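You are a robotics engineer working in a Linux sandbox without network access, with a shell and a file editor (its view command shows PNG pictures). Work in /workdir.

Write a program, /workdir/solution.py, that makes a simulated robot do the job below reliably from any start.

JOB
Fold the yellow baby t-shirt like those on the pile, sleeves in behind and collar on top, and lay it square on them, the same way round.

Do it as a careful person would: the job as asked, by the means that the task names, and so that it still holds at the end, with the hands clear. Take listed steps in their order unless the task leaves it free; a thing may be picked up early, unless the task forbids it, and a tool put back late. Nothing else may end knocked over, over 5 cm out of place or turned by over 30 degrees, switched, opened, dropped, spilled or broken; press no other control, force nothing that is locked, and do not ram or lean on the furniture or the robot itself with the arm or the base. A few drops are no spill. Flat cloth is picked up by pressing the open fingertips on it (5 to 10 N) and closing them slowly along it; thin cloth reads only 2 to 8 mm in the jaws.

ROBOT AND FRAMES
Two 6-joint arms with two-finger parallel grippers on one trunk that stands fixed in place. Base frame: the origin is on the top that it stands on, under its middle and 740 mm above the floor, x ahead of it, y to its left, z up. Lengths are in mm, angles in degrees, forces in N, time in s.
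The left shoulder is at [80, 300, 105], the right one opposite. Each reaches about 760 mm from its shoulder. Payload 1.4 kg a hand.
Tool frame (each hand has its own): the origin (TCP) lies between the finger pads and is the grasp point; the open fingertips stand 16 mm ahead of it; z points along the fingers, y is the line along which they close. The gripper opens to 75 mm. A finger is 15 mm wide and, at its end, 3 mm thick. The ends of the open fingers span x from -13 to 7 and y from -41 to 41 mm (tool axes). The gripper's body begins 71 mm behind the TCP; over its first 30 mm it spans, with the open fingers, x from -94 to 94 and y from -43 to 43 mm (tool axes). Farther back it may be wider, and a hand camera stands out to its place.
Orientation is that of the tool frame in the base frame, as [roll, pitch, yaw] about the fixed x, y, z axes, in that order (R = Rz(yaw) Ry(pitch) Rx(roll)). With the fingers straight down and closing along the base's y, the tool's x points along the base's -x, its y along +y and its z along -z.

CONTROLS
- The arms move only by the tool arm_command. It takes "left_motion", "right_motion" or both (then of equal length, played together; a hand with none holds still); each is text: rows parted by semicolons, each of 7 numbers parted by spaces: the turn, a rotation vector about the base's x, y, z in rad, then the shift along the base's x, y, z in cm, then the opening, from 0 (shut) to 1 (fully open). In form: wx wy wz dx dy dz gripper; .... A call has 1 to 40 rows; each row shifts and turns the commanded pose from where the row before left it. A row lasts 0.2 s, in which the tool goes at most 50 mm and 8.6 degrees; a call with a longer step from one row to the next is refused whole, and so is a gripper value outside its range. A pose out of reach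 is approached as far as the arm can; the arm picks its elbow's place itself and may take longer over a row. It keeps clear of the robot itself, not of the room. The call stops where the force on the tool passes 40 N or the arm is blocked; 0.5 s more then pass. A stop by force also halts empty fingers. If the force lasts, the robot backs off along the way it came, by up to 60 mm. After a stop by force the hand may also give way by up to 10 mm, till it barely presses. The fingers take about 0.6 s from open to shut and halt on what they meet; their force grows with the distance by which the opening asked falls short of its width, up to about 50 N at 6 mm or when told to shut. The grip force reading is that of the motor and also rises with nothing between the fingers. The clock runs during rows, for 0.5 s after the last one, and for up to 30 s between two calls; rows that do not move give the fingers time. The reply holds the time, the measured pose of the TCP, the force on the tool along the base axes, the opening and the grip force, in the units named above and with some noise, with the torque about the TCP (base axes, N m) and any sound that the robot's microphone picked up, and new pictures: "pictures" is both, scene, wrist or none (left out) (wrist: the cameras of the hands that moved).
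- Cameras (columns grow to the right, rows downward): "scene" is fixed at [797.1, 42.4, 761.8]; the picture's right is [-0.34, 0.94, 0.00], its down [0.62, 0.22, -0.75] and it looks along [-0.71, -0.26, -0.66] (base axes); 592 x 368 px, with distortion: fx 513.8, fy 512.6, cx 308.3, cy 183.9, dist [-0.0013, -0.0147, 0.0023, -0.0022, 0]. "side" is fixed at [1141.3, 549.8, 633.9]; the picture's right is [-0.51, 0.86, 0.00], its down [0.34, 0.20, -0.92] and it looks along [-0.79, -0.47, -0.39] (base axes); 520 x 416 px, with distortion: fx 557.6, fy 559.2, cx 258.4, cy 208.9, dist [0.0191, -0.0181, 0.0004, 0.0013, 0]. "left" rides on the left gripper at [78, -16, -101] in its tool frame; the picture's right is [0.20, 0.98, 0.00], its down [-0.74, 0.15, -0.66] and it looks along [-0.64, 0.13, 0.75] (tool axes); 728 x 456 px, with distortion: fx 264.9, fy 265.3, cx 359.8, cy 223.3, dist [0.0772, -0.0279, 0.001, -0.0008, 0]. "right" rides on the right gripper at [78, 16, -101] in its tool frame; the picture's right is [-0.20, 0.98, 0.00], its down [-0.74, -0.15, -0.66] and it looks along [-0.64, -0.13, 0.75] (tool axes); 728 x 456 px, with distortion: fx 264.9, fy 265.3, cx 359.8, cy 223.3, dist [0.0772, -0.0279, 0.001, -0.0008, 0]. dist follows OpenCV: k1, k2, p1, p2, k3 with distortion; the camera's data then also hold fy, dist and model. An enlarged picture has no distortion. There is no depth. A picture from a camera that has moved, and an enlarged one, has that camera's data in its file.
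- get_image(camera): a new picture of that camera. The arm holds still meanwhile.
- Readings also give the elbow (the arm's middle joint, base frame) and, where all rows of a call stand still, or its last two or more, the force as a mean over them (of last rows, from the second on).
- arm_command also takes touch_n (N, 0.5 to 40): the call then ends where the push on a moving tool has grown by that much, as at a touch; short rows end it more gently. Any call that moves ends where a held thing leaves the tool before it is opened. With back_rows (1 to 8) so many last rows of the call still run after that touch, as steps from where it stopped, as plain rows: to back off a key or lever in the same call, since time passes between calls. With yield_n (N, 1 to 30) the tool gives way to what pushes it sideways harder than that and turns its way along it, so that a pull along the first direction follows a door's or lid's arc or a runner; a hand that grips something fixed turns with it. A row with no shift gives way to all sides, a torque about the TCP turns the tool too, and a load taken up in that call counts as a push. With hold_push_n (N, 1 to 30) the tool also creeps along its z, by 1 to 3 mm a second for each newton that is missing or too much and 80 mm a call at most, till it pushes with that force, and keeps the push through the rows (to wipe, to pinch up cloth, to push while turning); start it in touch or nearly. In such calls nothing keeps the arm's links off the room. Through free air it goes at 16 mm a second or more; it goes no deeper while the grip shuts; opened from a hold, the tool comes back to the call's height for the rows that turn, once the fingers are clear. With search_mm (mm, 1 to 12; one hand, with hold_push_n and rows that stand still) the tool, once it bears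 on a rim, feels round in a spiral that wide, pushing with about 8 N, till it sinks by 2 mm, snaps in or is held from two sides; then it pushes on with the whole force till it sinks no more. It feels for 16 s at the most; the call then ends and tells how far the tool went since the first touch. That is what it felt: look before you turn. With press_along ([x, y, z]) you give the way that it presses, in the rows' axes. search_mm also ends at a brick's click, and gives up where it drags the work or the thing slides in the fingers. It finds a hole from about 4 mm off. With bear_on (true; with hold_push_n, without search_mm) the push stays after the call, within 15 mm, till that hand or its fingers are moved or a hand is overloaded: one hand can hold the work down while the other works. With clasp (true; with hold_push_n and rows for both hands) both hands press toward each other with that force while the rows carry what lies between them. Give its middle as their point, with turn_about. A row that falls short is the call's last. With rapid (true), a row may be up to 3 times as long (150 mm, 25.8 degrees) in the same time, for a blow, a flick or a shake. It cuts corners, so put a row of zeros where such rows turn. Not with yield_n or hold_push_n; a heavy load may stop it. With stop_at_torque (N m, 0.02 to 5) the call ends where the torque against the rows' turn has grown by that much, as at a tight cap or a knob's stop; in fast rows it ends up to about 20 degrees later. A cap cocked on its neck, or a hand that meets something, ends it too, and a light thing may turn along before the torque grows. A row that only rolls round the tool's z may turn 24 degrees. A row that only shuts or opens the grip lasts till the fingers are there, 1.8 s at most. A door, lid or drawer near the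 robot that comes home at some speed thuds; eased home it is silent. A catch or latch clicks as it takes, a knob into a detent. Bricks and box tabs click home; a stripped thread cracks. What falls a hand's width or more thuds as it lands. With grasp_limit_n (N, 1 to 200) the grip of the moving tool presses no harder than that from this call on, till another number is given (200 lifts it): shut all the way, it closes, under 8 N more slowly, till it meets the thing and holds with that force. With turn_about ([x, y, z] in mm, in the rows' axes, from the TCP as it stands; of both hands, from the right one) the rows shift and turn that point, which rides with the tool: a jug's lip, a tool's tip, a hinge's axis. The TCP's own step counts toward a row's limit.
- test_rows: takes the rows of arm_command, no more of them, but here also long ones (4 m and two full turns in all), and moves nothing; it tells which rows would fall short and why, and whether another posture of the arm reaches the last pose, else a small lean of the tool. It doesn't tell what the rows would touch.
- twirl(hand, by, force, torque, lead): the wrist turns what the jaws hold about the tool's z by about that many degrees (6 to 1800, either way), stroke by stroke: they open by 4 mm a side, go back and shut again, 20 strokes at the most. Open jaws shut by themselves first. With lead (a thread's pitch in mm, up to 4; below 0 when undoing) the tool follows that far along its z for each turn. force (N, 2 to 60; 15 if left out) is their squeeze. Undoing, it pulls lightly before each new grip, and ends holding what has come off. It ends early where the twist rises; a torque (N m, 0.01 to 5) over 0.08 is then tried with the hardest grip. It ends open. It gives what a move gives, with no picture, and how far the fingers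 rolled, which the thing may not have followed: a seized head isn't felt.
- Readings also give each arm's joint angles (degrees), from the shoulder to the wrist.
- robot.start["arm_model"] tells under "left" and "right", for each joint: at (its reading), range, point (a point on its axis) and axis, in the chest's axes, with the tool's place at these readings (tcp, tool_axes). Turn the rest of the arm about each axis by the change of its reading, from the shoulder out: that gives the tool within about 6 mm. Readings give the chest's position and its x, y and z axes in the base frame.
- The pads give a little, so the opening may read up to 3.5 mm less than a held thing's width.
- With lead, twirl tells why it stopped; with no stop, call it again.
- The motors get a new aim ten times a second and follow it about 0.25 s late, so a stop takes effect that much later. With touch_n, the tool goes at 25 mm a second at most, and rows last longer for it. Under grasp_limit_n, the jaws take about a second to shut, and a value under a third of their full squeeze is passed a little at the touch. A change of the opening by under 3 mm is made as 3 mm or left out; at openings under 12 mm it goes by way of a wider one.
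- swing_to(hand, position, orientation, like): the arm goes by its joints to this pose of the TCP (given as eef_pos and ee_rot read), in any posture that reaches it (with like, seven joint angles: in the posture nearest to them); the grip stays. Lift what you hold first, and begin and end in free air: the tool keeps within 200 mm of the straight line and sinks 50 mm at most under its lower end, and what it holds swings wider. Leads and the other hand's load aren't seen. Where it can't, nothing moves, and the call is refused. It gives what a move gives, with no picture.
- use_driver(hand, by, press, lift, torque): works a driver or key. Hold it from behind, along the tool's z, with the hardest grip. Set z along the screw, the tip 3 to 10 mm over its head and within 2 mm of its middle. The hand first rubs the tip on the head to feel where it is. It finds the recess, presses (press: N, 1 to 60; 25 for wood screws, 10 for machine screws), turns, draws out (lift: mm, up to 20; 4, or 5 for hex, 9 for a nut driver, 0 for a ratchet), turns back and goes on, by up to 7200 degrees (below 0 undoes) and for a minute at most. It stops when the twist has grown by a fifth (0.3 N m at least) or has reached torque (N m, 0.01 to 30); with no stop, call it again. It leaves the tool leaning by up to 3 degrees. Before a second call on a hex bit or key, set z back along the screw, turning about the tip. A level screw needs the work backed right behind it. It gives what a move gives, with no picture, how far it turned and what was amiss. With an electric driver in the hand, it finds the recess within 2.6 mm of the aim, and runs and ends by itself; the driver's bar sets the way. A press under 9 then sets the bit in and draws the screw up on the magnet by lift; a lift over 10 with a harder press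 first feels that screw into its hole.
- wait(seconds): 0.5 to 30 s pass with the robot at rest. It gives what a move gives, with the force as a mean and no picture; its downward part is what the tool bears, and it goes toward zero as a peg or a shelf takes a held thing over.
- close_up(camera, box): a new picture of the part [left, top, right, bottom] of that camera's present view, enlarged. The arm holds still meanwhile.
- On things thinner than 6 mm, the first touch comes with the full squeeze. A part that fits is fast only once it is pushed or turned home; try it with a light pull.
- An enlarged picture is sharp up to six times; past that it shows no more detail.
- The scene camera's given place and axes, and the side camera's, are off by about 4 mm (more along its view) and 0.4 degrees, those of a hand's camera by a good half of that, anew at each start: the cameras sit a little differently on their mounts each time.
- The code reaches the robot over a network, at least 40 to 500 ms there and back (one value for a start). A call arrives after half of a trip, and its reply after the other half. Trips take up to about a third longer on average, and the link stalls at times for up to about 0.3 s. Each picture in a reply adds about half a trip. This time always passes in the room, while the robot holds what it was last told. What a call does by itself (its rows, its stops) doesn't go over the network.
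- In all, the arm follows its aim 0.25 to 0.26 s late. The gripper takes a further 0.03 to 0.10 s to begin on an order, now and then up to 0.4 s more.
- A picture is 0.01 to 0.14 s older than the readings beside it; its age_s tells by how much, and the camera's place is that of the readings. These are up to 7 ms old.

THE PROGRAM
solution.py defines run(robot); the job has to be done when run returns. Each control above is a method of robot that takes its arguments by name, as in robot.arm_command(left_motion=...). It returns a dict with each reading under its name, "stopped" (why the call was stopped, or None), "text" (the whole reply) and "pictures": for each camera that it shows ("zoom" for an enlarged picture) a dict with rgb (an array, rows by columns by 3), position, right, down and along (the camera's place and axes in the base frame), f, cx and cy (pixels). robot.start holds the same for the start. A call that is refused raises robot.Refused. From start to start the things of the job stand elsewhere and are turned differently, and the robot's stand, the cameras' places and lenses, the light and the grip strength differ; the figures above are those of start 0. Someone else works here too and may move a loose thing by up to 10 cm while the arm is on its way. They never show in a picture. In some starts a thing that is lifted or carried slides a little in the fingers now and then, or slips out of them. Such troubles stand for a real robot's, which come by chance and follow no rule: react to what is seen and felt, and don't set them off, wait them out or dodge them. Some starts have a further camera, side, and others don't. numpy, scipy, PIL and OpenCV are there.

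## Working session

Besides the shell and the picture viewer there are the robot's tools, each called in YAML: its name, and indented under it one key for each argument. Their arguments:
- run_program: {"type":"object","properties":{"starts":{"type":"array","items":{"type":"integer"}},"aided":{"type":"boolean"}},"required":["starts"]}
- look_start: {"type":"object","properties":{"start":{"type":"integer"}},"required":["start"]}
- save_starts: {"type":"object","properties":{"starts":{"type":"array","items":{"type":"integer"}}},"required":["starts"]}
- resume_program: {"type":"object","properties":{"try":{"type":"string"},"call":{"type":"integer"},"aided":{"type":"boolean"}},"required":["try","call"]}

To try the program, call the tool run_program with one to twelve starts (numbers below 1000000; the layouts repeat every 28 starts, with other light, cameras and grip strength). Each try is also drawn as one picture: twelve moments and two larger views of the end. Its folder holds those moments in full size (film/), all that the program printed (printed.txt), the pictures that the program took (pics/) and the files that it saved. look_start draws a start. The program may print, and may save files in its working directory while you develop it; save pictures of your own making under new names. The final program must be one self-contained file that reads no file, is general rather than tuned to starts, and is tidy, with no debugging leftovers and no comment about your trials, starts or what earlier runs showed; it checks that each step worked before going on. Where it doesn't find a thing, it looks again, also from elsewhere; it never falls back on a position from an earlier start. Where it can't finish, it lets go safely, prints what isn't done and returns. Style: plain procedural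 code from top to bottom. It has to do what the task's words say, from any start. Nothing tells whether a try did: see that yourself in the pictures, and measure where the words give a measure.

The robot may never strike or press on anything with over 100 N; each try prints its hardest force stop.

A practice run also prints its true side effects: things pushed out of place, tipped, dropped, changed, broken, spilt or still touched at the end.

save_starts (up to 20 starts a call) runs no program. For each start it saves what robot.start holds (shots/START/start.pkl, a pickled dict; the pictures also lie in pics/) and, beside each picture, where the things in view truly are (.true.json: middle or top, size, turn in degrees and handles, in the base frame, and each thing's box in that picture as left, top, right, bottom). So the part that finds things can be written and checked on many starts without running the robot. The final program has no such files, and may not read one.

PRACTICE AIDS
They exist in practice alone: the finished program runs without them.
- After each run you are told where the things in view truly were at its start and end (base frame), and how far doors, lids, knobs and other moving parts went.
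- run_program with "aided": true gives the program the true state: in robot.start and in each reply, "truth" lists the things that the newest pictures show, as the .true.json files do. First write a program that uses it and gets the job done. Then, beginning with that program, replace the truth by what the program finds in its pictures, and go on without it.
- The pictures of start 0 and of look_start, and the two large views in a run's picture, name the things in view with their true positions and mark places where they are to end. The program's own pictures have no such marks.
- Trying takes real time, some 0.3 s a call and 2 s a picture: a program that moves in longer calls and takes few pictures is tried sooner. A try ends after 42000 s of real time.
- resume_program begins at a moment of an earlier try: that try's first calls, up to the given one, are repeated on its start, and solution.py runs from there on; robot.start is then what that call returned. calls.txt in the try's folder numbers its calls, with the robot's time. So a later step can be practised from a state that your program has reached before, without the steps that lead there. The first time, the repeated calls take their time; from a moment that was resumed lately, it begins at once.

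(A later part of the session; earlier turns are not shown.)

```bash
cd /workdir; cat src/fold.py src/dbg.py src/main0.py
```

```text
# ---------------------------------------------------------------- looking

SURVEY = {"left": np.array([-27.0, 7.0, 33.0, 88.0, -30.0, -105.0]),
          "right": np.array([-6.0, -9.0, 63.0, 88.0, 52.0, 88.0])}
ASIDE = {"left": np.array([27.0, -32.0, 73.0, 92.0, -24.0, -105.0]),
         "right": np.array([-27.0, -19.0, 62.0, 92.0, -36.0, -105.0])}


def find_table():
    """Notes the table's grey in each hand's camera, and how far ahead it ends."""
    cameras = views_from(SURVEY)
    state["edge"] = min(map(table_edge, cameras))
    state["farthest"] += 150.0 * (state["edge"] < FARTHEST)
    state["grey"] = {camera["hand"]: camera["grey"] for camera in cameras}
    say("EDGE", list(map(table_edge, cameras)))


def find_things(height=8.0):
    """Notes where the pile and the basket stand; gives the cameras that have looked, and the shirt's cells."""
    for further in ([], [PARKED], [PARKED]):
        cameras, found = [], []
        for postures in (*further, ASIDE, SURVEY):
            views = views_from(postures) + ([look("scene")] if postures is PARKED else [])
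            found += [(length(pile[0][0] - view["position"][:2]), pile) for view, pile in zip(views, map(pile_in, views)) if pile]
            cameras = views + cameras
        if found:
            state["pile"], state["pile size"] = min(found, key=lambda sight: sight[0])[1]
            say("  pile", state["pile"][0], heading(state["pile"][1][0]), state["pile size"])
        mask = shirt_mask(cameras, height)
        keep_cameras(cameras)
        if "pile" in state and mask.sum() > 6000:
            pile = box(state["pile"], *np.outer(state["pile size"] - 30.0, (-0.5, 0.5)))
            state["clear"] = np.minimum(distance_to(pile) - 15.0, distance_to(np.any(list(map(basket_cells, cameras[2:4])), 0))).clip(0.0)
            return cameras, mask
    raise Failed("the yellow t-shirt is not to be seen" if "pile" in state else "the pile of folded shirts is not to be seen")


def lane(half):
    """The y about which something of this half width lies clear of pile and basket, and in reach of both hands."""
    taken = points_of(state["clear"] < 1.0)[:, 1]
    return np.clip(np.min(taken[taken > 0.0], initial=300.0) - 25.0 - half, -140.0, -50.0)


# ---------------------------------------------------------------- spreading the shirt out

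def laying(spots, inwards, wide, apart, hang, end, line, run, **grip):
    """Lifts the shirt till it hangs, turns the spots' line, and draws it down over the length run to the frame end."""
    middle = np.mean(spots, 0)
    turn = wrap(line - heading(spots[0] - spots[-1])) * (len(spots) - 1)
    hub = out_of(end, (np.clip(into(end, middle)[0], 130.0, 200.0), 0.0))
    close, low = length(spots[0] - spots[-1]), min(hang, run - 20.0)
    way = [(0.85 * middle + 0.15 * hub, 80.0, 0.0, close, 0.0), ((middle + hub) / 2, 0.85 * hang, 0.4, close, 0.0),
           (hub, hang + 30.0, 1.0, close, 0.0), (hub, hang + 30.0, 1.0, wide, 0.0)]
    way += [(out_of(end, (u, 0.0)), z, 1.0, apart, tilt) for u, z, tilt in (
        (run, hang + 15.0, 0.0), (0.75 * run, low - 40.0, 0.0), (40.0, 25.0, 10.0), (0.0, 14.0, 15.0))]
    return action(spots, inwards, [[stop(xy + gap / 2 * toward(heading(spot - middle) + share * turn), z, share * turn, tilt * end[1][0])
                                    for xy, z, share, gap, tilt in way] for spot in spots], BRUSH_OFF, **grip)


def aside():
    """Where a lay across the table ends, clear of the pile."""
    return frame_at((min(state["edge"] - 135.0, 310.0), lane(0.0) + 50.0), -90.0)


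def spreadings(corners, edge, run, apart=None):
    """Ways to lay the shirt across the table by one corner, or toward the robot by two that are held that far apart."""
    spots, inwards = [point + (26.0 if edge else 14.0) * inward for point, inward, _ in corners], [inward for _, inward, _ in corners]
    if len(corners) == 1:
        ways = [(0.0, 0.0, 385.0, aside(), 0.0, run)]
    else:
        wide, spans = (apart, (apart, 0.88 * apart, 0.75 * apart)) if apart else (410.0, (330.0,))
        lines = sorted((90.0, -90.0), key=lambda line: abs(wrap(line - heading(spots[0] - spots[1]))))
        ways = [(wide, gap, 250.0 if wide > 300.0 else 290.0, frame_at((x, lane(gap / 2 + 40.0)), 0.0), line, 520.0 - x)
                for gap in spans for x in (190.0, 205.0, 230.0) for line in lines]
    return (laying(spots, inwards, *way, slack=45.0 if edge else 90.0, thick=28.0, edge=edge) for way in ways)


def span():
    left, right = (p + axes @ FINGERTIPS for p, axes in map(pose, HANDS))
    return length(left - right)


def spread(mask):
    """Opens the shirt out: by two corners if they lie far apart, else by the one that hung lowest the last time."""
    held = state["held"] or [points_of(mask).mean(0)]
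    corners = corners_of(mask & box(frame_at((0, 0), 0), (0, state["edge"]), (-900, 900)))

    def farthest_from(places):
        return sorted(corners, key=lambda corner: 0.8 * max(corner[2], 70.0) - length(corner[0] - places).min())

    least = 240.0 if mask.sum() > 50000 else state["least"]
    pairs = [(first, second) for first in farthest_from(held)[:2] for second in farthest_from([first[0]])
             if length(first[0] - held).min() > 70.0 and length(first[0] - second[0]) > least]
    for run, chosen, edge in itertools.product((430.0, 250.0), pairs + list(zip(farthest_from(held))), (True, False)):
        plan = first_plan(spreadings(chosen, edge, run))
        if plan:
            break
    else:
        raise Failed("no corner of the shirt is in reach")
    say("SPREAD", [(c[0].round(), round(c[2])) for c in chosen], round(length(chosen[0][0] - chosen[-1][0])), edge)
    state["least"] = min(state["least"] - 20.0, 335.0) if len(chosen) == 1 else np.inf
    state["held"] = [point for point, _, _ in chosen]
    if not grab(plan, mask):
        return
    if len(chosen) == 2 and carry(plan, 0, 3):
        move(paths_of(plan, stops_of(plan, 3, 4)), speed=8.0, touch_n=6.0)
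        say("  span", round(span()))
        plan = replanned(plan, spreadings(chosen, edge, run, span() - 14.0))
        if span() > 320.0:
            state["least"] = 200.0
    if not plan:
        let_go(HANDS)
        return
    finish(plan, 4 * (len(chosen) - 1))
    state["held"] = [job["end"] for job in plan["jobs"].values()]


def folding_place():
    """Where the hem is to lie: the body beside the pile, and the sleeve beyond it."""
    return frame_at((np.clip(state["pile"][0][0] - 115.0, 135.0, 200.0), max(lane(HALF_WIDTH + 12.0), -80.0)), 0.0)


def lay_by_hem(mask, hem, face_up):
    """Lays the shirt face down at the folding place or, where that needs too great a turn, part of the way round.

    Tells whether it was laid at the folding place.
    """
    spots = []
    for side in SIDES[::-1] if face_up else SIDES:
        v = side * (edge_at(mask, hem, 24.0, side) - 24.0)
        spots.append(out_of(hem, (extent(mask, hem, 0, v)[0] + 22.0, v)))
    apart, inwards, place = length(spots[0] - spots[1]) + 2.0, [hem[1][0]] * 2, folding_place()
    end = out_of(place, (18.0, 0.0)), place[1]
    plan = direct = first_plan(laying(spots, inwards, apart, apart, 303.0, end, 90.0, run, slack=45.0) for run in (368.0, 340.0))
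    plan = plan or first_plan(laying(spots, inwards, apart, apart, 303.0, aside(), 0.0, run, slack=45.0) for run in (340.0, 290.0, 240.0, 190.0))
    say("HEM", hem[0], round(heading(hem[1][0])), "up" * int(face_up), "direct" if direct else "turn" if plan else "none")
    if not plan:
        spread(mask)
    elif grab(plan, mask):
        finish(plan)
        state["held"] = [job["end"] for job in plan["jobs"].values()]
    return bool(direct)


def flat_frame(mask, hem):
    """The frame of the shirt if it lies flat with its sleeves out and its collar ahead, else None."""
    rows = np.array([30.0, 70.0, 110.0, 150.0])
    edges = np.array([extent(mask, hem, 1, u) for u in rows])
    slope, start = np.polyfit(rows, edges.mean(1), 1)
    frame = frame_at(out_of(hem, (0.0, start + 30.0 * slope)), heading(hem[1][0]) + np.degrees(slope) / 2)
    ends = [out_of(frame, (extent(mask, frame, 0, v)[1], v)) for v in (-85.0, -42.0, 0.0, 42.0, 85.0)]
    short = [(u - into(frame, end)[0]) * (end[0] < state["edge"] - 12.0) for u, end in zip((304, 325, 315, 325, 304), ends)]
    sleeves = [(side * into(frame, points_of(mask))[:, 1]).max() for side in SIDES]
    say("  flat?", frame[0], round(heading(frame[1][0])), "widths", np.ptp(edges, axis=1), "short", np.array(short), "sleeves", np.array(sleeves))
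    flat = np.ptp(edges, axis=1).min() > 2 * HALF_WIDTH - 22.0 and max(short) < 22.0 and min(sleeves) > 142.0
    return frame if flat and abs(heading(frame[1][0])) < 30.0 else None


def flatten():
    """Works on the shirt till it lies flat and face down; gives its cells and its frame."""
    lays = 0
    while True:
        cameras, mask = find_things()
        hem, face_up = hem_in(mask, state["held"]), shows_print(cameras, mask)
        frame = hem and not face_up and flat_frame(mask, hem)
        if frame and all(side_plan(mask, frame, side) for side in SIDES):
            return mask, frame
        if hem and lays < 6:
            lays += 1 + 2 * lay_by_hem(mask, hem, face_up)
        else:
            spread(mask)
            lays = 0


# ---------------------------------------------------------------- folding and stacking

PACKET = np.array([172.0, 154.0])  # the length and width to which the shirt is folded
ROWS = {"body": np.array([20.0, 60.0, 100.0]), "sleeve": np.array([150.0, 195.0, 240.0, 280.0])}


def edges_of(mask, frame, side, parts=ROWS):
    return np.array([edge_at(mask, frame, u, side) for part in parts for u in ROWS[part]])


def followed(frame, before, after, side):
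    """The shirt's frame after a step that has left this side's edge as it was."""
    ahead = extent(after, frame, 0, 35.0 * side)[0] - extent(before, frame, 0, 35.0 * side)[0]
    rows = np.linspace(30.0, 170.0, 6)
    slope, start = np.polyfit(rows, [side * (edge_at(after, frame, u + ahead, side) - edge_at(before, frame, u, side)) for u in rows], 1)
    return frame_at(out_of(frame, (ahead, start)), heading(frame[1][0]) + np.degrees(slope))


def side_folds(mask, frame, side, parts):
    """Ways to turn these parts of one side onto the back."""
    points = into(frame, points_of(mask)) * [1.0, side]
    points = points[points[:, 0] > 170.0]
    cuff = min(points[points[:, 1] > points[:, 1].max() - 30.0, 0].mean() + 14.0, 256.0)
    out, crease = side * frame[1][1], PACKET[1] / 2 + 25.0
    for low, opening in itertools.product((26.0, 45.0), (44.0, 32.0)):
        near, far = (edge_at(mask, frame, u, side) - 22.0 for u in (low, cuff))
        arm, end = far - crease, PACKET[1] + 15.0 - near
        spots = {"body": (low, side * near), "sleeve": (cuff, side * far)}
        arches = {"body": [(near - 6, 25, 0), (near - 14, 38, 0), (end + 12, 46, 0), (end - 1, 44, 10), (end - 8, 33, 25), (end, 14, 35)],
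                  "sleeve": [(far - 4, 25, 0), (far - 0.35 * arm, 0.75 * arm + 10, 0), (crease + 5, arm + 15, 0),
                             (crease - 0.45 * arm, 0.85 * arm + 15, 10), (crease - arm + 4, 42, 25), (crease - arm + 2, 20, 35)]}
        ways = [[stop(out_of(frame, (spots[part][0] - 2.0 * i * (part == "sleeve"), side * v)), z, 0.0, tilt * out)
                 for i, (v, z, tilt) in enumerate(arches[part])] for part in parts]
        yield action(out_of(frame, [spots[part] for part in parts]), [-out, -out], ways, LIFT_OFF, opening, slack=30.0)


def side_plan(mask, frame, side):
    """The plan that folds what stands out on this side, with two hands or else a part at a time; None if nothing does."""
    parts = [part for part in ROWS if edges_of(mask, frame, side, [part]).max() > PACKET[1] / 2 + 28.0]
    return parts and (first_plan(side_folds(mask, frame, side, parts), 90.0) or first_plan(side_folds(mask, frame, side, parts[-1:])))


def half_folds(mask, frame):
    """Ways to turn the hem of the narrowed shirt over onto its shoulders."""
    hem, chest = extent(mask, frame, 1, 28.0), extent(mask, frame, 1, 250.0)
    for inset in (24.0, 17.0, 11.0):
        spots, ways = [], []
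        for v in hem + [inset, -inset]:
            start, end = extent(mask, frame, 0, v)[0] + 24.0, 2 * (SHIRT_LENGTH - PACKET[0]) - 46.0
            spots.append(out_of(frame, (start, v)))
            arch = [(0.02, 0.2, 0.0), (0.14, 0.4, 0.0), (0.5, 0.47, 5.0), (0.78, 0.39, 15.0), (0.94, 0.26, 25.0), (1.0, 0.13, 35.0)]
            ways.append([stop(out_of(frame, (start + share * (end - start), v + share * (chest - hem).mean())),
                              rise * (end - start), 0.0, -tilt * frame[1][0]) for share, rise, tilt in arch])
        yield action(spots, [frame[1][0]] * 2, ways, LIFT_OFF, opening=48.0, slack=35.0, thick=18.0)


def fold(mask, frame):
    """Folds the flat shirt into a packet that lies face down; gives its cells and frame, or None if a fold went wrong."""
    for side in SIDES:
        for attempt in range(4):
            plan = side_plan(mask, frame, side)
            if not plan:
                break
            say("SIDE", side, len(plan["jobs"]))
            if grab(plan, mask):
                finish(plan)
            before, mask = mask, find_things(9.0)[1]
            frame = followed(frame, before, mask, -side)
            say("  edges", frame[0], round(heading(frame[1][0]), 1), edges_of(mask, frame, 1.0), edges_of(mask, frame, -1.0))
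        if np.abs(edges_of(mask, frame, side) - PACKET[1] / 2).max() > 22.0:
            return None
    for attempt in range(3):
        plan = first_plan(half_folds(mask, frame))
        say("HALF")
        if plan and grab(plan, mask):
            finish(plan)
            return find_things(18.0)[1], frame
        before, mask = mask, find_things(9.0)[1]
        frame = followed(frame, before, mask, 1.0)
    return None


def packet_in(mask, way):
    """The frame in the middle of a packet's closed end that points about this way, its length and width, and how well it fills them."""
    middle, _, turn = cv2.minAreaRect(points_of(mask).astype(np.float32))
    frame = frame_at(middle, turn + 90.0 * np.round(wrap(way - turn) / 90.0))
    frame = fitted_box(2.0 * mask - 1.0, np.sqrt(12.0) * into(frame, points_of(mask)).std(0), frame)
    size = np.ptp(np.percentile(into(frame, points_of(mask)), [0.2, 99.8], axis=0), axis=0)
    return (out_of(frame, (extent(mask, frame, 0, 0.0)[0], 0.0)), frame[1]), size, mask.sum() / size.prod()


def turnings(mask, packet, long, goal, over):
    """Ways to lift a packet by the corners of its closed end and to lay it, turned over or not, with its collar ahead in goal."""
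    turn = wrap(heading(goal[1][0]) - heading(packet[1][0]) + 180.0 * over)
    corners = extent(mask, packet, 1, 35.0) + [24.0, -24.0]
    spots = out_of(packet, [(extent(mask, packet, 0, v)[0] + 32.0, v) for v in corners])
    floor, end, high = floor_at(goal[0]), 40.0 - long / 2, long + 28.0
    for hover in (95.0, 80.0, 65.0, 50.0, 35.0):
        short = max(70.0 - hover, 0.0)
        way = [(out_of(packet, (u, corners.mean())), floor_at(spots[0]) + z, 0.0, 0.0) for u, z in ((35.0, 100.0), (85.0, high + 10.0))]
        way += [(out_of(goal, (a, 0.0)), floor + z, turn, tilt) for a, z, tilt in (
            (hover, high, 0.0), (0.7 * hover, high - 45.0, 0.0), (end + 62.0 - short, 92.0, 10.0),
            (end + 22.0 - 0.7 * short, 52.0, 25.0), (end - 0.4 * short, 26.0, 35.0))]
        ways = [[stop(xy + v * toward(heading(packet[1][1]) + turned), z, turned, tilt * goal[1][0]) for xy, z, turned, tilt in way]
                for v in corners - corners.mean()]
        yield action(spots, [packet[1][0]] * 2, ways, SLIP_OFF, opening=56.0, slack=8.0, thick=30.0)


def haulings(packet, long, goal):
    """Ways for one hand to draw a packet by its closed end, like a trailer, round a bow and then straight up onto the pile."""
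    shares, tongue = np.linspace(0.0, 1.0, 13), 100.0
    for straight in (230.0, 200.0, 170.0):
        tails = [out_of(packet, (32.0 + tongue, 0.0)), out_of(goal, (straight, 0.0))]
        bow = CubicHermiteSpline([0.0, 1.0], tails, -length(tails[1] - tails[0]) * np.array([packet[1][0], goal[1][0]]))
        places = bow(shares) + tongue * unit(bow(shares, 1))
        turns = np.unwrap(wrap(heading(-bow(shares, 1)) - heading(packet[1][0])), period=360.0)
        heights = np.interp(length(places - goal[0]), (170.0, 260.0), (PILE_HEIGHT + 45.0, 35.0))
        way = [*map(stop, places, heights, turns)] + [stop(out_of(goal, (a - long / 2, 0.0)), PILE_HEIGHT + z, turns[-1], tilt * goal[1][0])
                                                      for a, z, tilt in ((80.0, 42.0, 15.0), (34.0, 26.0, 30.0))]
        yield action(places[:1], [packet[1][0]], [way], SLIP_OFF, opening=56.0, slack=8.0, thick=30.0)


def pile_has_moved():
    """Looks at what shows of the pile, and notes its new place if that differs."""
    views = [pile_cells(look(name)) for name in ("scene", *HANDS)]
    votes = sum(weight * (2.0 * found - seen) for weight, (found, seen) in zip((0.3, 1.0, 1.0), views))
    pile = fitted_box(votes, state["pile size"], state["pile"], 15.0)
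    say("  pile now", pile[0], heading(pile[1][0]), [int(found.sum()) for found, _ in views])
    moved = length(pile[0] - state["pile"][0]) > 15.0
    if moved:
        state["pile"] = pile
    return moved


def stack(mask, frame):
    """Brings the packet, which lies face down, onto the pile; tells whether it ends there neat and square, with its collar on top."""
    packet, size, fill = packet_in(mask, heading(frame[1][0]))
    long, face_down = max(size[0], SHIRT_LENGTH - 4.0 - into(frame, packet[0])[0]), True
    for attempt in range(6):
        say("PACKET", packet[0], heading(packet[1][0]), size, long, fill)
        if fill < 0.8 or np.abs(size - PACKET).max() > 32.0:
            return False
        plan = direct = first_plan(turnings(mask, packet, long, state["pile"], face_down))
        if not plan and face_down:
            plan = first_plan(turnings(mask, packet, long, frame_at((300.0, lane(110.0)), 165.0), True))
        elif not plan:
            plan = first_plan(haulings(packet, long, state["pile"]))
        if not plan:
            say("NO STACK PLAN")
            return False
        way, place = heading(packet[1][0]), packet[0]
        if grab(plan, mask):
            if direct and carry(plan, 0, 3) and pile_has_moved():
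                plan = replanned(plan, turnings(mask, packet, long, state["pile"], face_down)) or plan
                move(paths_of(plan, stops_of(plan, 2, 3)[-1:]))
            finish(plan, 3 * bool(direct))
            job = next(iter(plan["jobs"].values()))
            way, place, face_down = way + job["stops"][-1, 3] + 180.0 * face_down, job["end"], False
        floor = floor_at(place + 50.0 * toward(way))
        cameras, mask = find_things(floor + 18.0)
        packet, size, fill = packet_in(mask, way)
        if not face_down:
            long = size[0]
            collar, clear = collar_in(cameras, mask, floor + 25.0, [heading(packet[1][0])])
            edges = np.percentile(into(state["pile"], points_of(mask)), [0.2, 99.8], axis=0)
            askew = wrap(heading(packet[1][0]) - heading(state["pile"][1][0]))
            say("RESULT", edges.T.ravel(), "turn", askew, size, fill, "collar", into(packet, collar[0]), clear)
            keep(None, mask)
            zoom(at(points_of(mask).mean(0), floor + 10), 200)
            if clear < 0.72 or abs(into(packet, collar[0])[1]) > 22.0:
                return False
            if fill > 0.85 and abs(askew) < 9.0 and np.abs(edges - np.outer((-0.5, 0.5), PACKET)).max() < 18.0:
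                return True
    return False

import time, pickle, json, traceback
np.set_printoptions(precision=0, suppress=True, linewidth=200)
T0 = time.time()
def say(*a):
    with open('log.txt', 'a') as f: print(*[round(float(x), 2) if isinstance(x, (float, np.floating)) else x for x in a], file=f)
def log(rows, options, r):
    s = ' | '.join('%s %s lag%s F%s w%.1f/%d' % (h[0], np.round(pose(h)[0] + pose(h)[1] @ FINGERTIPS).astype(int), np.round(lag(h)).astype(int), np.round(r[h + '_wrist_force']).astype(int), width(h), r[h + '_grip_force']) for h in rows)
    keys = tuple(k + ':' for k in r if 'reach' not in k and 'sound' not in k) + ('left joints allow', 'right joints allow')
    extra = [l for l in r['text'].split('\n') if l.strip() and not l.startswith(keys)]
    say('  t%.1f real%.0f n%d %s %s %s' % (r['time_s'], time.time() - T0, len(next(iter(rows.values()))), s, 'PUSH' * ('hold_push_n' in options), ('!! ' + ' '.join(extra)[:300]) * bool(extra)))
    note(r)
def note(r):
    for t in r.get('truth', []) or []:
        if t['name'] == 'baby t-shirt': state['truth'] = t
def note_why(*a): state['why'] = state.get('why', [])[-30:] + [a]
def why():
    for w in state.pop('why', []): say('WHY', *w)
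def merged(cameras):
    out = np.zeros(CELLS + (3,))
    for c in cameras[::-1]:
        rgb, seen = top_view(c); out[seen] = rgb[seen]
    out[(state['clear'] > 1) & (state['clear'] < 2.5)] = (0, 2, 2)
    return out
def shown(rgb, mask=None, marks=()):
    im = np.clip(rgb * 125, 0, 255).astype(np.uint8).copy()
    if mask is not None: im[mask & ~grown(mask, -1)] = (255, 0, 255)
    for k, m in enumerate(marks):
        c = cell(m); cv2.circle(im, (int(c[1]), int(c[0])), 5, [(255, 0, 0), (0, 0, 255), (0, 255, 0), (0, 255, 255), (255, 255, 255), (0, 0, 0)][k % 6], -1)
    (x0, y0), (x1, y1) = cell([60, -440]), cell([540, 240])
    return im[x0:x1, y0:y1][::-1, ::-1]
def keep_views(tag, cameras, **more):
    n = state['kept'] = state.get('kept', 0) + 1; name = 'top%02d_%s' % (n, tag)
    pickle.dump(dict(cameras=cameras, state={k: v for k, v in state.items() if k not in ('robot', 'last', 'why', 'cameras', 'clear')}, taken=np.packbits(state['clear'] < 1), time=state['last']['time_s'], **more), open(name + '.pkl', 'wb'))
    return name
def keep_cameras(cameras): state['cameras'] = cameras
def keep(plan, mask):
    tag = traceback.extract_stack()[-3].name if plan else 'end'; jobs = [plan['jobs'][h] for h in HANDS if h in plan['jobs']] if plan else []
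    name = keep_views(tag, state['cameras'], plan=plan)
    cv2.imwrite(name + '.png', shown(merged(state['cameras']), mask, [j['spot'] for j in jobs] + [j['end'] for j in jobs])[:, :, ::-1])
    t = state.get('truth')
    say('KEPT', name, 't', state['last']['time_s'], 'area', int(mask.sum()), 'cost', plan and round(plan['cost']), t and [np.round(t[k]).astype(int).tolist() for k in ('own_corners', 'neck', 'top_z')] or '')
def zoom(point, size, cam='side'):
    if cam not in state['robot'].start['pictures'] and state['robot'].start['time_s'] < 1: cam = 'scene'
    c = look(cam); u, v = project(c, point); r = size / 2 * c['lens'][0, 0] / length(point - c['position']); h, w = c['rgb'].shape[:2]
    u, v = np.clip(u, r * 1.25, w - r * 1.25), np.clip(v, r, h - r)
    return state['robot'].close_up(camera=cam, box=[int(u - r * 1.25), int(v - r), int(u + r * 1.25), int(v + r)])


def run(robot):
    begin(robot)
    try:
        if not (calibrate() or calibrate()):
            raise Failed("the hands' cameras cannot be calibrated on the arms' base plates")
        find_table()
        while True:
            packet = fold(*flatten())
            if packet and stack(*packet):
                print("The t-shirt lies folded on the pile.")
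                break
    except Failed as failure:
        for hand in filter(holds, HANDS):
            let_go([hand])
        print("Not done:", failure)
    say("END", state["grabs"], int(time.time() - T0))
```

```bash
cd /workdir; cat tools/L.py tools/ed.py tools/fv.py tools/sv.py tools/lg.sh tools/feas.py tools/mock.py tools/mkres.py; cat /tmp/s1.py; ls runs | tail -15
```

```text
import numpy as np, pickle, sys, cv2, glob, json, os
exec(''.join(open('/workdir/src/'+f+'.py').read() for f in ('kin','mot','vis','top','fit','act','fold','dbg','off6')))
state['errors']={h:np.array(OFF[h]) for h in HANDS}
state.update(edge=485., farthest=725., least=300., pile=frame_at((291,194),182), held=[], grey={}, clear=np.full(CELLS,999.)); state['pile size']=np.array([160.,150])
def say(*a): print(*[round(float(x), 2) if isinstance(x, (float, np.floating)) else x for x in a])
def load(name):
    D=pickle.load(open(glob.glob('/workdir/runs/'+name+'*.pkl')[0],'rb')); state.update(D.get('state',{})); state['cameras']=D['cameras']; [c.setdefault('hidden',own_hand_mask(c)) for c in D['cameras']]
    if 'taken' in D: state['clear']=distance_to(np.unpackbits(D['taken']).reshape(CELLS)>0)
    return D
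def montage(T,n,out='a'):
    T=list(T)
    while len(T)%n: T.append(0*T[0])
    cv2.imwrite('/workdir/view/%s.png'%out,np.vstack([np.hstack(T[i:i+n]) for i in range(0,len(T),n)])[:,:,::-1])
import os; os.chdir('/workdir')
def sub(f,*pairs):
    s=open('src/'+f).read()
    for a,b in zip(pairs[::2],pairs[1::2]):
        assert s.count(a)==1,(f,a,s.count(a)); s=s.replace(a,b)
    open('src/'+f,'w').write(s)
def cut(f,a,b,new):
    s=open('src/'+f).read(); i=s.index(a); j=s.index(b,i) if b else len(s); open('src/'+f,'w').write(s[:i]+new+s[j:])
# fv.py cols scale RUN/topNN ... : enlarged views around the shirt, both cameras with '+'
exec(open('/workdir/tools/L.py').read())
n,k=int(sys.argv[1]),float(sys.argv[2]); T=[]; R=int(os.environ.get('R',200))
for a in sys.argv[3:]:
  for f in sorted(glob.glob('/workdir/runs/'+a.rstrip('+')+'*.pkl')):
    D=load(f[14:-4]); cams=sorted(D['cameras'][:2],key=lambda c:c['hand']); z=float(os.environ.get('Z',10)); m=shirt_mask(D['cameras'],z); P=points_of(m); mid=(P.min(0)+P.max(0))/2
    for c in cams[:1+a.endswith('+')]:
        im=np.clip(top_view(c,z)[0]*135,0,255).astype(np.uint8)
        for j in ((D.get('plan') or {}).get('jobs') or {}).values():
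            for p,col in ((j['spot'],(255,0,0)),(j['end'],(0,0,255))): q=cell(p); cv2.circle(im,(int(q[1]),int(q[0])),2,col,-1)
        q=cell(mid); im=np.pad(im,((R,R),(R,R),(0,0)))[q[0]:q[0]+2*R,q[1]:q[1]+2*R][::-1,::-1]
        im=cv2.resize(im,None,fx=k,fy=k,interpolation=cv2.INTER_CUBIC); cv2.putText(im,f.split('start')[1][:-4],(3,14),0,0.5,(255,255,255),1); T.append(im)
montage(T,n)
import sys,glob,cv2,numpy as np,re,json,os
# sv.py cols scale run... : montage of the kept top views, with true hem corners (H), sleeve tips (S) and neck (N)
n,k=int(sys.argv[1]),float(sys.argv[2]); T=[]
for r in sys.argv[3:]:
    for f in sorted(glob.glob('/workdir/runs/%s%s*.png'%(r,'' if '/' in r else '/top'))):
        im=cv2.resize(cv2.imread(f),None,fx=k,fy=k,interpolation=cv2.INTER_AREA); p=f.split('/')
        m=re.search(r'KEPT %s .*?(\[\[\[.*)'%p[-1][:-4],open(os.path.dirname(f)+'/log.txt').read())
        if m:
            t=json.loads(m.group(1))
            for c,l in zip(t[0]+[t[1]],'HhSsN'): cv2.putText(im,l,(int((240-c[1])*k)-5,int((540-c[0])*k)+5),0,0.5,(255,255,255),2)
        cv2.putText(im,p[-2].split('start')[1]+' '+p[-1][3:-4],(3,14),0,0.5,(255,255,255),1); T.append(im)
while len(T)%n: T.append(0*T[0])
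cv2.imwrite('/workdir/view/a.png',np.vstack([np.hstack(T[i:i+n]) for i in range(0,len(T),n)]))
#!/bin/bash
for r in "$@"; do for d in /workdir/runs/$r; do echo "== $(basename $d)"; grep -v '^KEPT\|^CAL\|^WHY\|^  gone\|^calibrated\|held True' $d/log.txt | grep -v '^  t[0-9][^!]*$' | grep -v 'changed by as much' | sed 's/ \[\[\[.*//; s/array//g' | cut -c1-${W:-200}; done; done
exec(open('/workdir/tools/L.py').read())
import time
R=[(0,122),(195,122),(195,162),(250,190),(295,103),(325,43),(315,0)]
SHIRT=np.array(R+[(u,-v) for u,v in R[::-1]],float)
def poly(frame,P): return cv2.fillPoly(np.zeros(CELLS,np.uint8),[np.round(out_of(frame,P)-CORNER)[:,::-1].astype(np.int32)],1)>0
def clipv(P,lo,hi): return np.c_[P[:,0],np.clip(P[:,1],lo,hi)]
PILES=[p for p in json.load(open('/workdir/tools/piles.json')) if len(p)>1]
def setup(p):
    state['pile']=frame_at(p[1:3],p[3]+90); state['pile size']=np.array([166.,152]); state['edge']=p[1]+200 if p[2]>0 else FARTHEST; state['farthest']=FARTHEST+150*(p[2]>0)
    state['clear']=(distance_to(box(state['pile'],(-65,65),(-60,60)))-15).clip(0)
    if p[2]<0: state['clear']=np.minimum(state['clear'],distance_to(box(frame_at((421,227),8),(-105,105),(-120,120))))
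state['errors']={h:np.zeros(15) for h in HANDS}
"""Kinematic stand-in for the robot, to catch code errors and bad poses."""
import sys, pickle, os, runpy, numpy as np, cv2
sys.path.insert(0,'/workdir/tools'); sys.path.insert(0,'/workdir/src')
import kin, cam as C
from scipy.spatial.transform import Rotation as Rot
R=[(0,122),(195,122),(195,162),(250,190),(295,103),(325,43),(315,0)]
SHIRT=np.array(R+[(u,-v) for u,v in R[::-1]],float)
def clipv(P,lo,hi): return np.c_[P[:,0],np.clip(P[:,1],lo,hi)]
X0,YC=[float(v) for v in os.environ.get('PLACE','160,-56').split(',')]
F=np.array([X0,YC]); D=np.array([0,0])
SCENES=[np.array([(200,-300),(400,-250),(350,-100),(220,-150.)]),np.c_[390-np.minimum(SHIRT[:,0],230),SHIRT[:,1]-130],np.c_[290+SHIRT[:,1],15-np.minimum(SHIRT[:,0],200)],SHIRT+F,clipv(SHIRT,-200,75)+F+D,clipv(SHIRT,-73,73)+F+D,np.c_[np.maximum(SHIRT[:,0],167),clipv(SHIRT,-77,77)[:,1]]+F+D]
class Mock:
    class Refused(Exception): pass
    def __init__(s,n,poly=None):
        s.start=pickle.load(open(f'/workdir/shots/{n}/start.pkl','rb')); s.t=0; s.held=0; s.rng=np.random.default_rng(n)
        s.p={h:np.array(s.start[h+'_eef_pos']) for h in kin.HANDS}; s.R={h:Rot.from_euler('xyz',s.start[h+'_ee_rot'],degrees=True).as_matrix() for h in kin.HANDS}
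        s.p0=dict(s.p); s.R0=dict(s.R); s.w={h:75. for h in kin.HANDS}; s.place(); s.calls=0; s.scene=int(os.environ.get('SCENE',0)); s.holding=False
        import json,glob
        s.pile=[t for f in glob.glob(f'/workdir/shots/{n}/pics/*.true.json') for t in json.load(open(f))['things'] if t['name'].startswith('folded') and t['centre'][2]>20]
    def place(s):
        a=s.rng.normal(0,12); s.M=kin.rot('z',a)[:2,:2]; s.o=np.array([150,-130])+s.rng.normal(0,10,2)
    def truth(s):
        w=lambda p:(list(s.M@np.array(p,float)+s.o)+[2.])
        return [dict(name='baby t-shirt',own_corners=[[*SCENES[min(s.scene,len(SCENES)-1)][i],2.] for i in (0,-1,3,-4)],neck=w((320,0)),centre=w((160,0)),lies_open=0.7,top_z=10)]+s.pile[:1]
    def pic(s,name):
        c=dict(s.start['pictures'][name])
        if name in s.p:
            T=s.R[name]@s.R0[name].T; c['position']=s.p[name]+T@(c['position']-s.p0[name])
            for k in('right','down','along'): c[k]=T@c[k]
        H,W=c['rgb'].shape[:2]; im=np.full((H,W,3),(130,126,118),np.uint8)
        def fill(P,z,col):
            P=np.concatenate([np.linspace(a,b,12) for a,b in zip(P,np.roll(P,-1,0))]); uv=C.project(c,np.c_[P,np.full(len(P),z)]); uv=uv[uv[:,0]>-5e3]
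            if len(uv)>2: cv2.fillPoly(im,[uv.astype(np.int32)],col)
        for t in s.pile[:1]: fill(np.array([(-74,-80),(74,-80),(74,80),(-74,80)])@kin.rot('z',t['yaw'])[:2,:2].T+t['centre'][:2],40,(145,158,128))
        for t in s.pile[:1]: fill(np.array([(-20,40),(20,40),(20,46),(-20,46)])@kin.rot('z',t['yaw'])[:2,:2].T+t['centre'][:2],40,(95,104,84))
        fill(SCENES[min(s.scene,len(SCENES)-1)],5,(190,150,70)); c['rgb']=im; return c
    def reply(s,pics=()):
        r=dict(stopped=None,text='',time_s=s.t,pictures={n:s.pic(n) for n in pics},truth=s.truth())
        for h in s.p: r.update({h+'_eef_pos':list(s.p[h]),h+'_ee_rot':list(Rot.from_matrix(s.R[h]).as_euler('xyz',degrees=True)),h+'_width':s.w[h],h+'_wrist_force':[0,0,0],h+'_grip_force':10})
        return r
    def arm_command(s,left_motion=None,right_motion=None,pictures='none',rapid=False,**kw):
        M={h:np.array([[float(v) for v in r.split()] for r in m.split(';')]) for h,m in(('left',left_motion),('right',right_motion)) if m}
        n={len(m) for m in M.values()}; assert len(n)==1 and max(n)<=40; n=max(n); k=3 if rapid else 1; s.calls+=1; st=None; warn={}
        for i in range(n):
            for h,m in M.items():
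                r=m[i]; assert np.linalg.norm(r[3:6])<=5*k+1e-3 and np.linalg.norm(r[:3])<=0.1501*k and 0<=r[6]<=1,(h,r)
                s.p[h]=s.p[h]+r[3:6]*10; s.R[h]=Rot.from_rotvec(r[:3]).as_matrix()@s.R[h]; s.w[h]=max(r[6]*75,4.0*s.holding)
                q,mg=G['joints_for'](h,*G['offset'](h,s.p[h],s.R[h],1))
                mg=mg.min()
                if mg<-1.5: warn[h,'joint']=(i,q.round(),round(mg),s.p[h].round())
                rm=G['room_for'](h,*G['offset'](h,s.p[h],s.R[h],1))[0].min()
                if rm<min(mg,0)-1: warn[h,'self']=(i,round(rm*2+10),s.p[h].round())
                b=G['arm_balls'](h,q)
                if (b[0][17:,2]-b[1][17:]).min()<0: warn[h,'table']=(i,s.p[h].round())
            g=G['gaps'](*[G['arm_balls'](h,G['joints_for'](h,s.p[h],s.R[h])[0]) for h in s.p]).min()
            if g<5: warn['arms']=(i,round(g),s.p['left'].round(),s.p['right'].round())
        if 'hold_push_n' in kw:
            s.scene+=1; s.holding=True
            for h in M: s.w[h]=4.0
        if s.holding: s.held+=n*0.2+0.7
        if min(s.w[h] for h in M)>10: s.holding=False
        for k,v in warn.items(): print('WARN call',s.calls,k,v)
        s.t+=n*0.2+0.7
        r=s.reply({'none':[],'wrist':list(M),'scene':['scene'],'both':['scene']+list(M)}[pictures]); r['stopped']=st; return r
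    def get_image(s,camera): return dict(pictures={camera:s.pic(camera)},text='',stopped=None,truth=s.truth())
    def close_up(s,camera,box):
        c=s.pic(camera); l,t,r,b=box; k=c['rgb'].shape[1]/(r-l); c['rgb']=cv2.resize(c['rgb'][int(t):int(b),int(l):int(r)],None,fx=k,fy=k)
        c['f']*=k; c['cx']=(c['cx']-l)*k; c['cy']=(c['cy']-t)*k; c.pop('fy'); c.pop('dist'); return dict(pictures={'zoom':c},text='',stopped=None)
    def wait(s,seconds): s.t+=seconds; return s.reply()
if __name__=='__main__':
    os.makedirs('/tmp/mock',exist_ok=True); os.chdir('/tmp/mock'); os.system('rm -f /tmp/mock/*')
    G={}; exec(open('/workdir/solution.py').read(),G); G['OFF']={h:np.zeros(15) for h in kin.HANDS}; G['calibrate']=lambda:True
    for n in sys.argv[1:]:
        m=Mock(int(n)); G['run'](m); print('mock',n,'t',round(m.t),'held',round(m.held),'calls',m.calls)
# mkres.py RUN/topNN : writes src/res.py with the state of that moment, for resumed experiments
exec(open('/workdir/tools/L.py').read())
D=load(sys.argv[1]); s=D['state']
open('/workdir/src/res.py','w').write('''
def resume(robot):
    begin(robot); note(robot.start)
    state['errors'] = {h: np.array(e) for h, e in %r.items()}
    state['grey'] = {h: np.array(e) for h, e in %r.items()}
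    state.update(edge=%r, farthest=%r, pile=frame_at(%r, %r)); state['pile size'] = np.array(%r)
'''%({h:e.round(3).tolist() for h,e in s['errors'].items()},{c['hand']:c['grey'].tolist() for c in D['cameras']},float(s['edge']),float(s['farthest']),s['pile'][0].tolist(),float(heading(s['pile'][1][0])),s['pile size'].tolist()))
exec(open('/workdir/tools/L.py').read())
import re
for d in sorted(glob.glob('/workdir/runs/%s_start*'%sys.argv[1])):
    L=open(d+'/log.txt').read().split('\n')
    for i,l in enumerate(L):
        if l.startswith('SIDE') and l.endswith('2') and L[i+1].startswith('KEPT'):
            j=next((k for k in range(i,len(L)) if L[k].startswith('  edges')),None)
            if not j or any('MISSED' in x for x in L[i:j]): continue
            prev=next(L[k] for k in range(i,0,-1) if L[k].startswith(('  edges','  flat?')))
            num=lambda s:[float(x) for x in re.findall(r'-?\d+\.?\d*',s)]
            a,b=num(prev),num(L[j]); side=float(l.split()[1])
            if prev.startswith('  edges') and (side>0 or a[10]<110 or a[12]<112): continue
            D=pickle.load(open(d+'/'+L[i+1].split()[1]+'.pkl','rb')); state.update(D['state']); plan=D['plan']; fr=frame_at(a[:2],a[2])
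            k=next(k for k in range(i,j) if 'PUSH' in L[k])
            s='%2s/%s %+d hem(%d,%d) shift %+3d %+.0f° '%(d.split('start')[1],L[i+1].split()[1][3:5],side,a[0],a[1],side*(b[1]-a[1]),side*(b[2]-a[2]))
            for n in (0,1):
                h=[h for h in plan['jobs'] if plan['jobs'][h]['number']==n][0]; job=plan['jobs'][h]
                def tip(k):
                    m=re.search(r' %s \[([^\]]*)\] lag\[([^\]]*)\] F\[[^\]]*\] w([\d.]+)'%h[0],L[k]); p=num(m.group(1)); return side*into(fr,p[:2])[1],p[2],float(m.group(3))
                v0=side*into(fr,job['spot'])[1]; ax=plan['routes'][h][1]
                s+='| %s spot %d pre %+d shut %+d z%d w%.1f end %d%+d lean %d yaw %+d tilt %d '%(h[0],v0,tip(k-1)[0]-v0,tip(k)[0]-v0,tip(k)[1],tip(k+1)[2],side*into(fr,job['end'])[1],tip(k+1)[0]-side*into(fr,job['end'])[1],np.degrees(np.arcsin(ax[2][2,0])),(heading(ax[2][:,1])-a[2])%180-90,np.degrees(np.arcsin(side*ax[-5][:2,2]@fr[1][1])))
            e=b[3:10] if side>0 else b[10:17]
            print(s,'=>',np.array(e))
050_start9
051_start9
052_start9
053_start0
053_start1
053_start11
053_start12
053_start14
053_start18
053_start19
053_start2
053_start21
053_start3
053_start4
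053_start7
```

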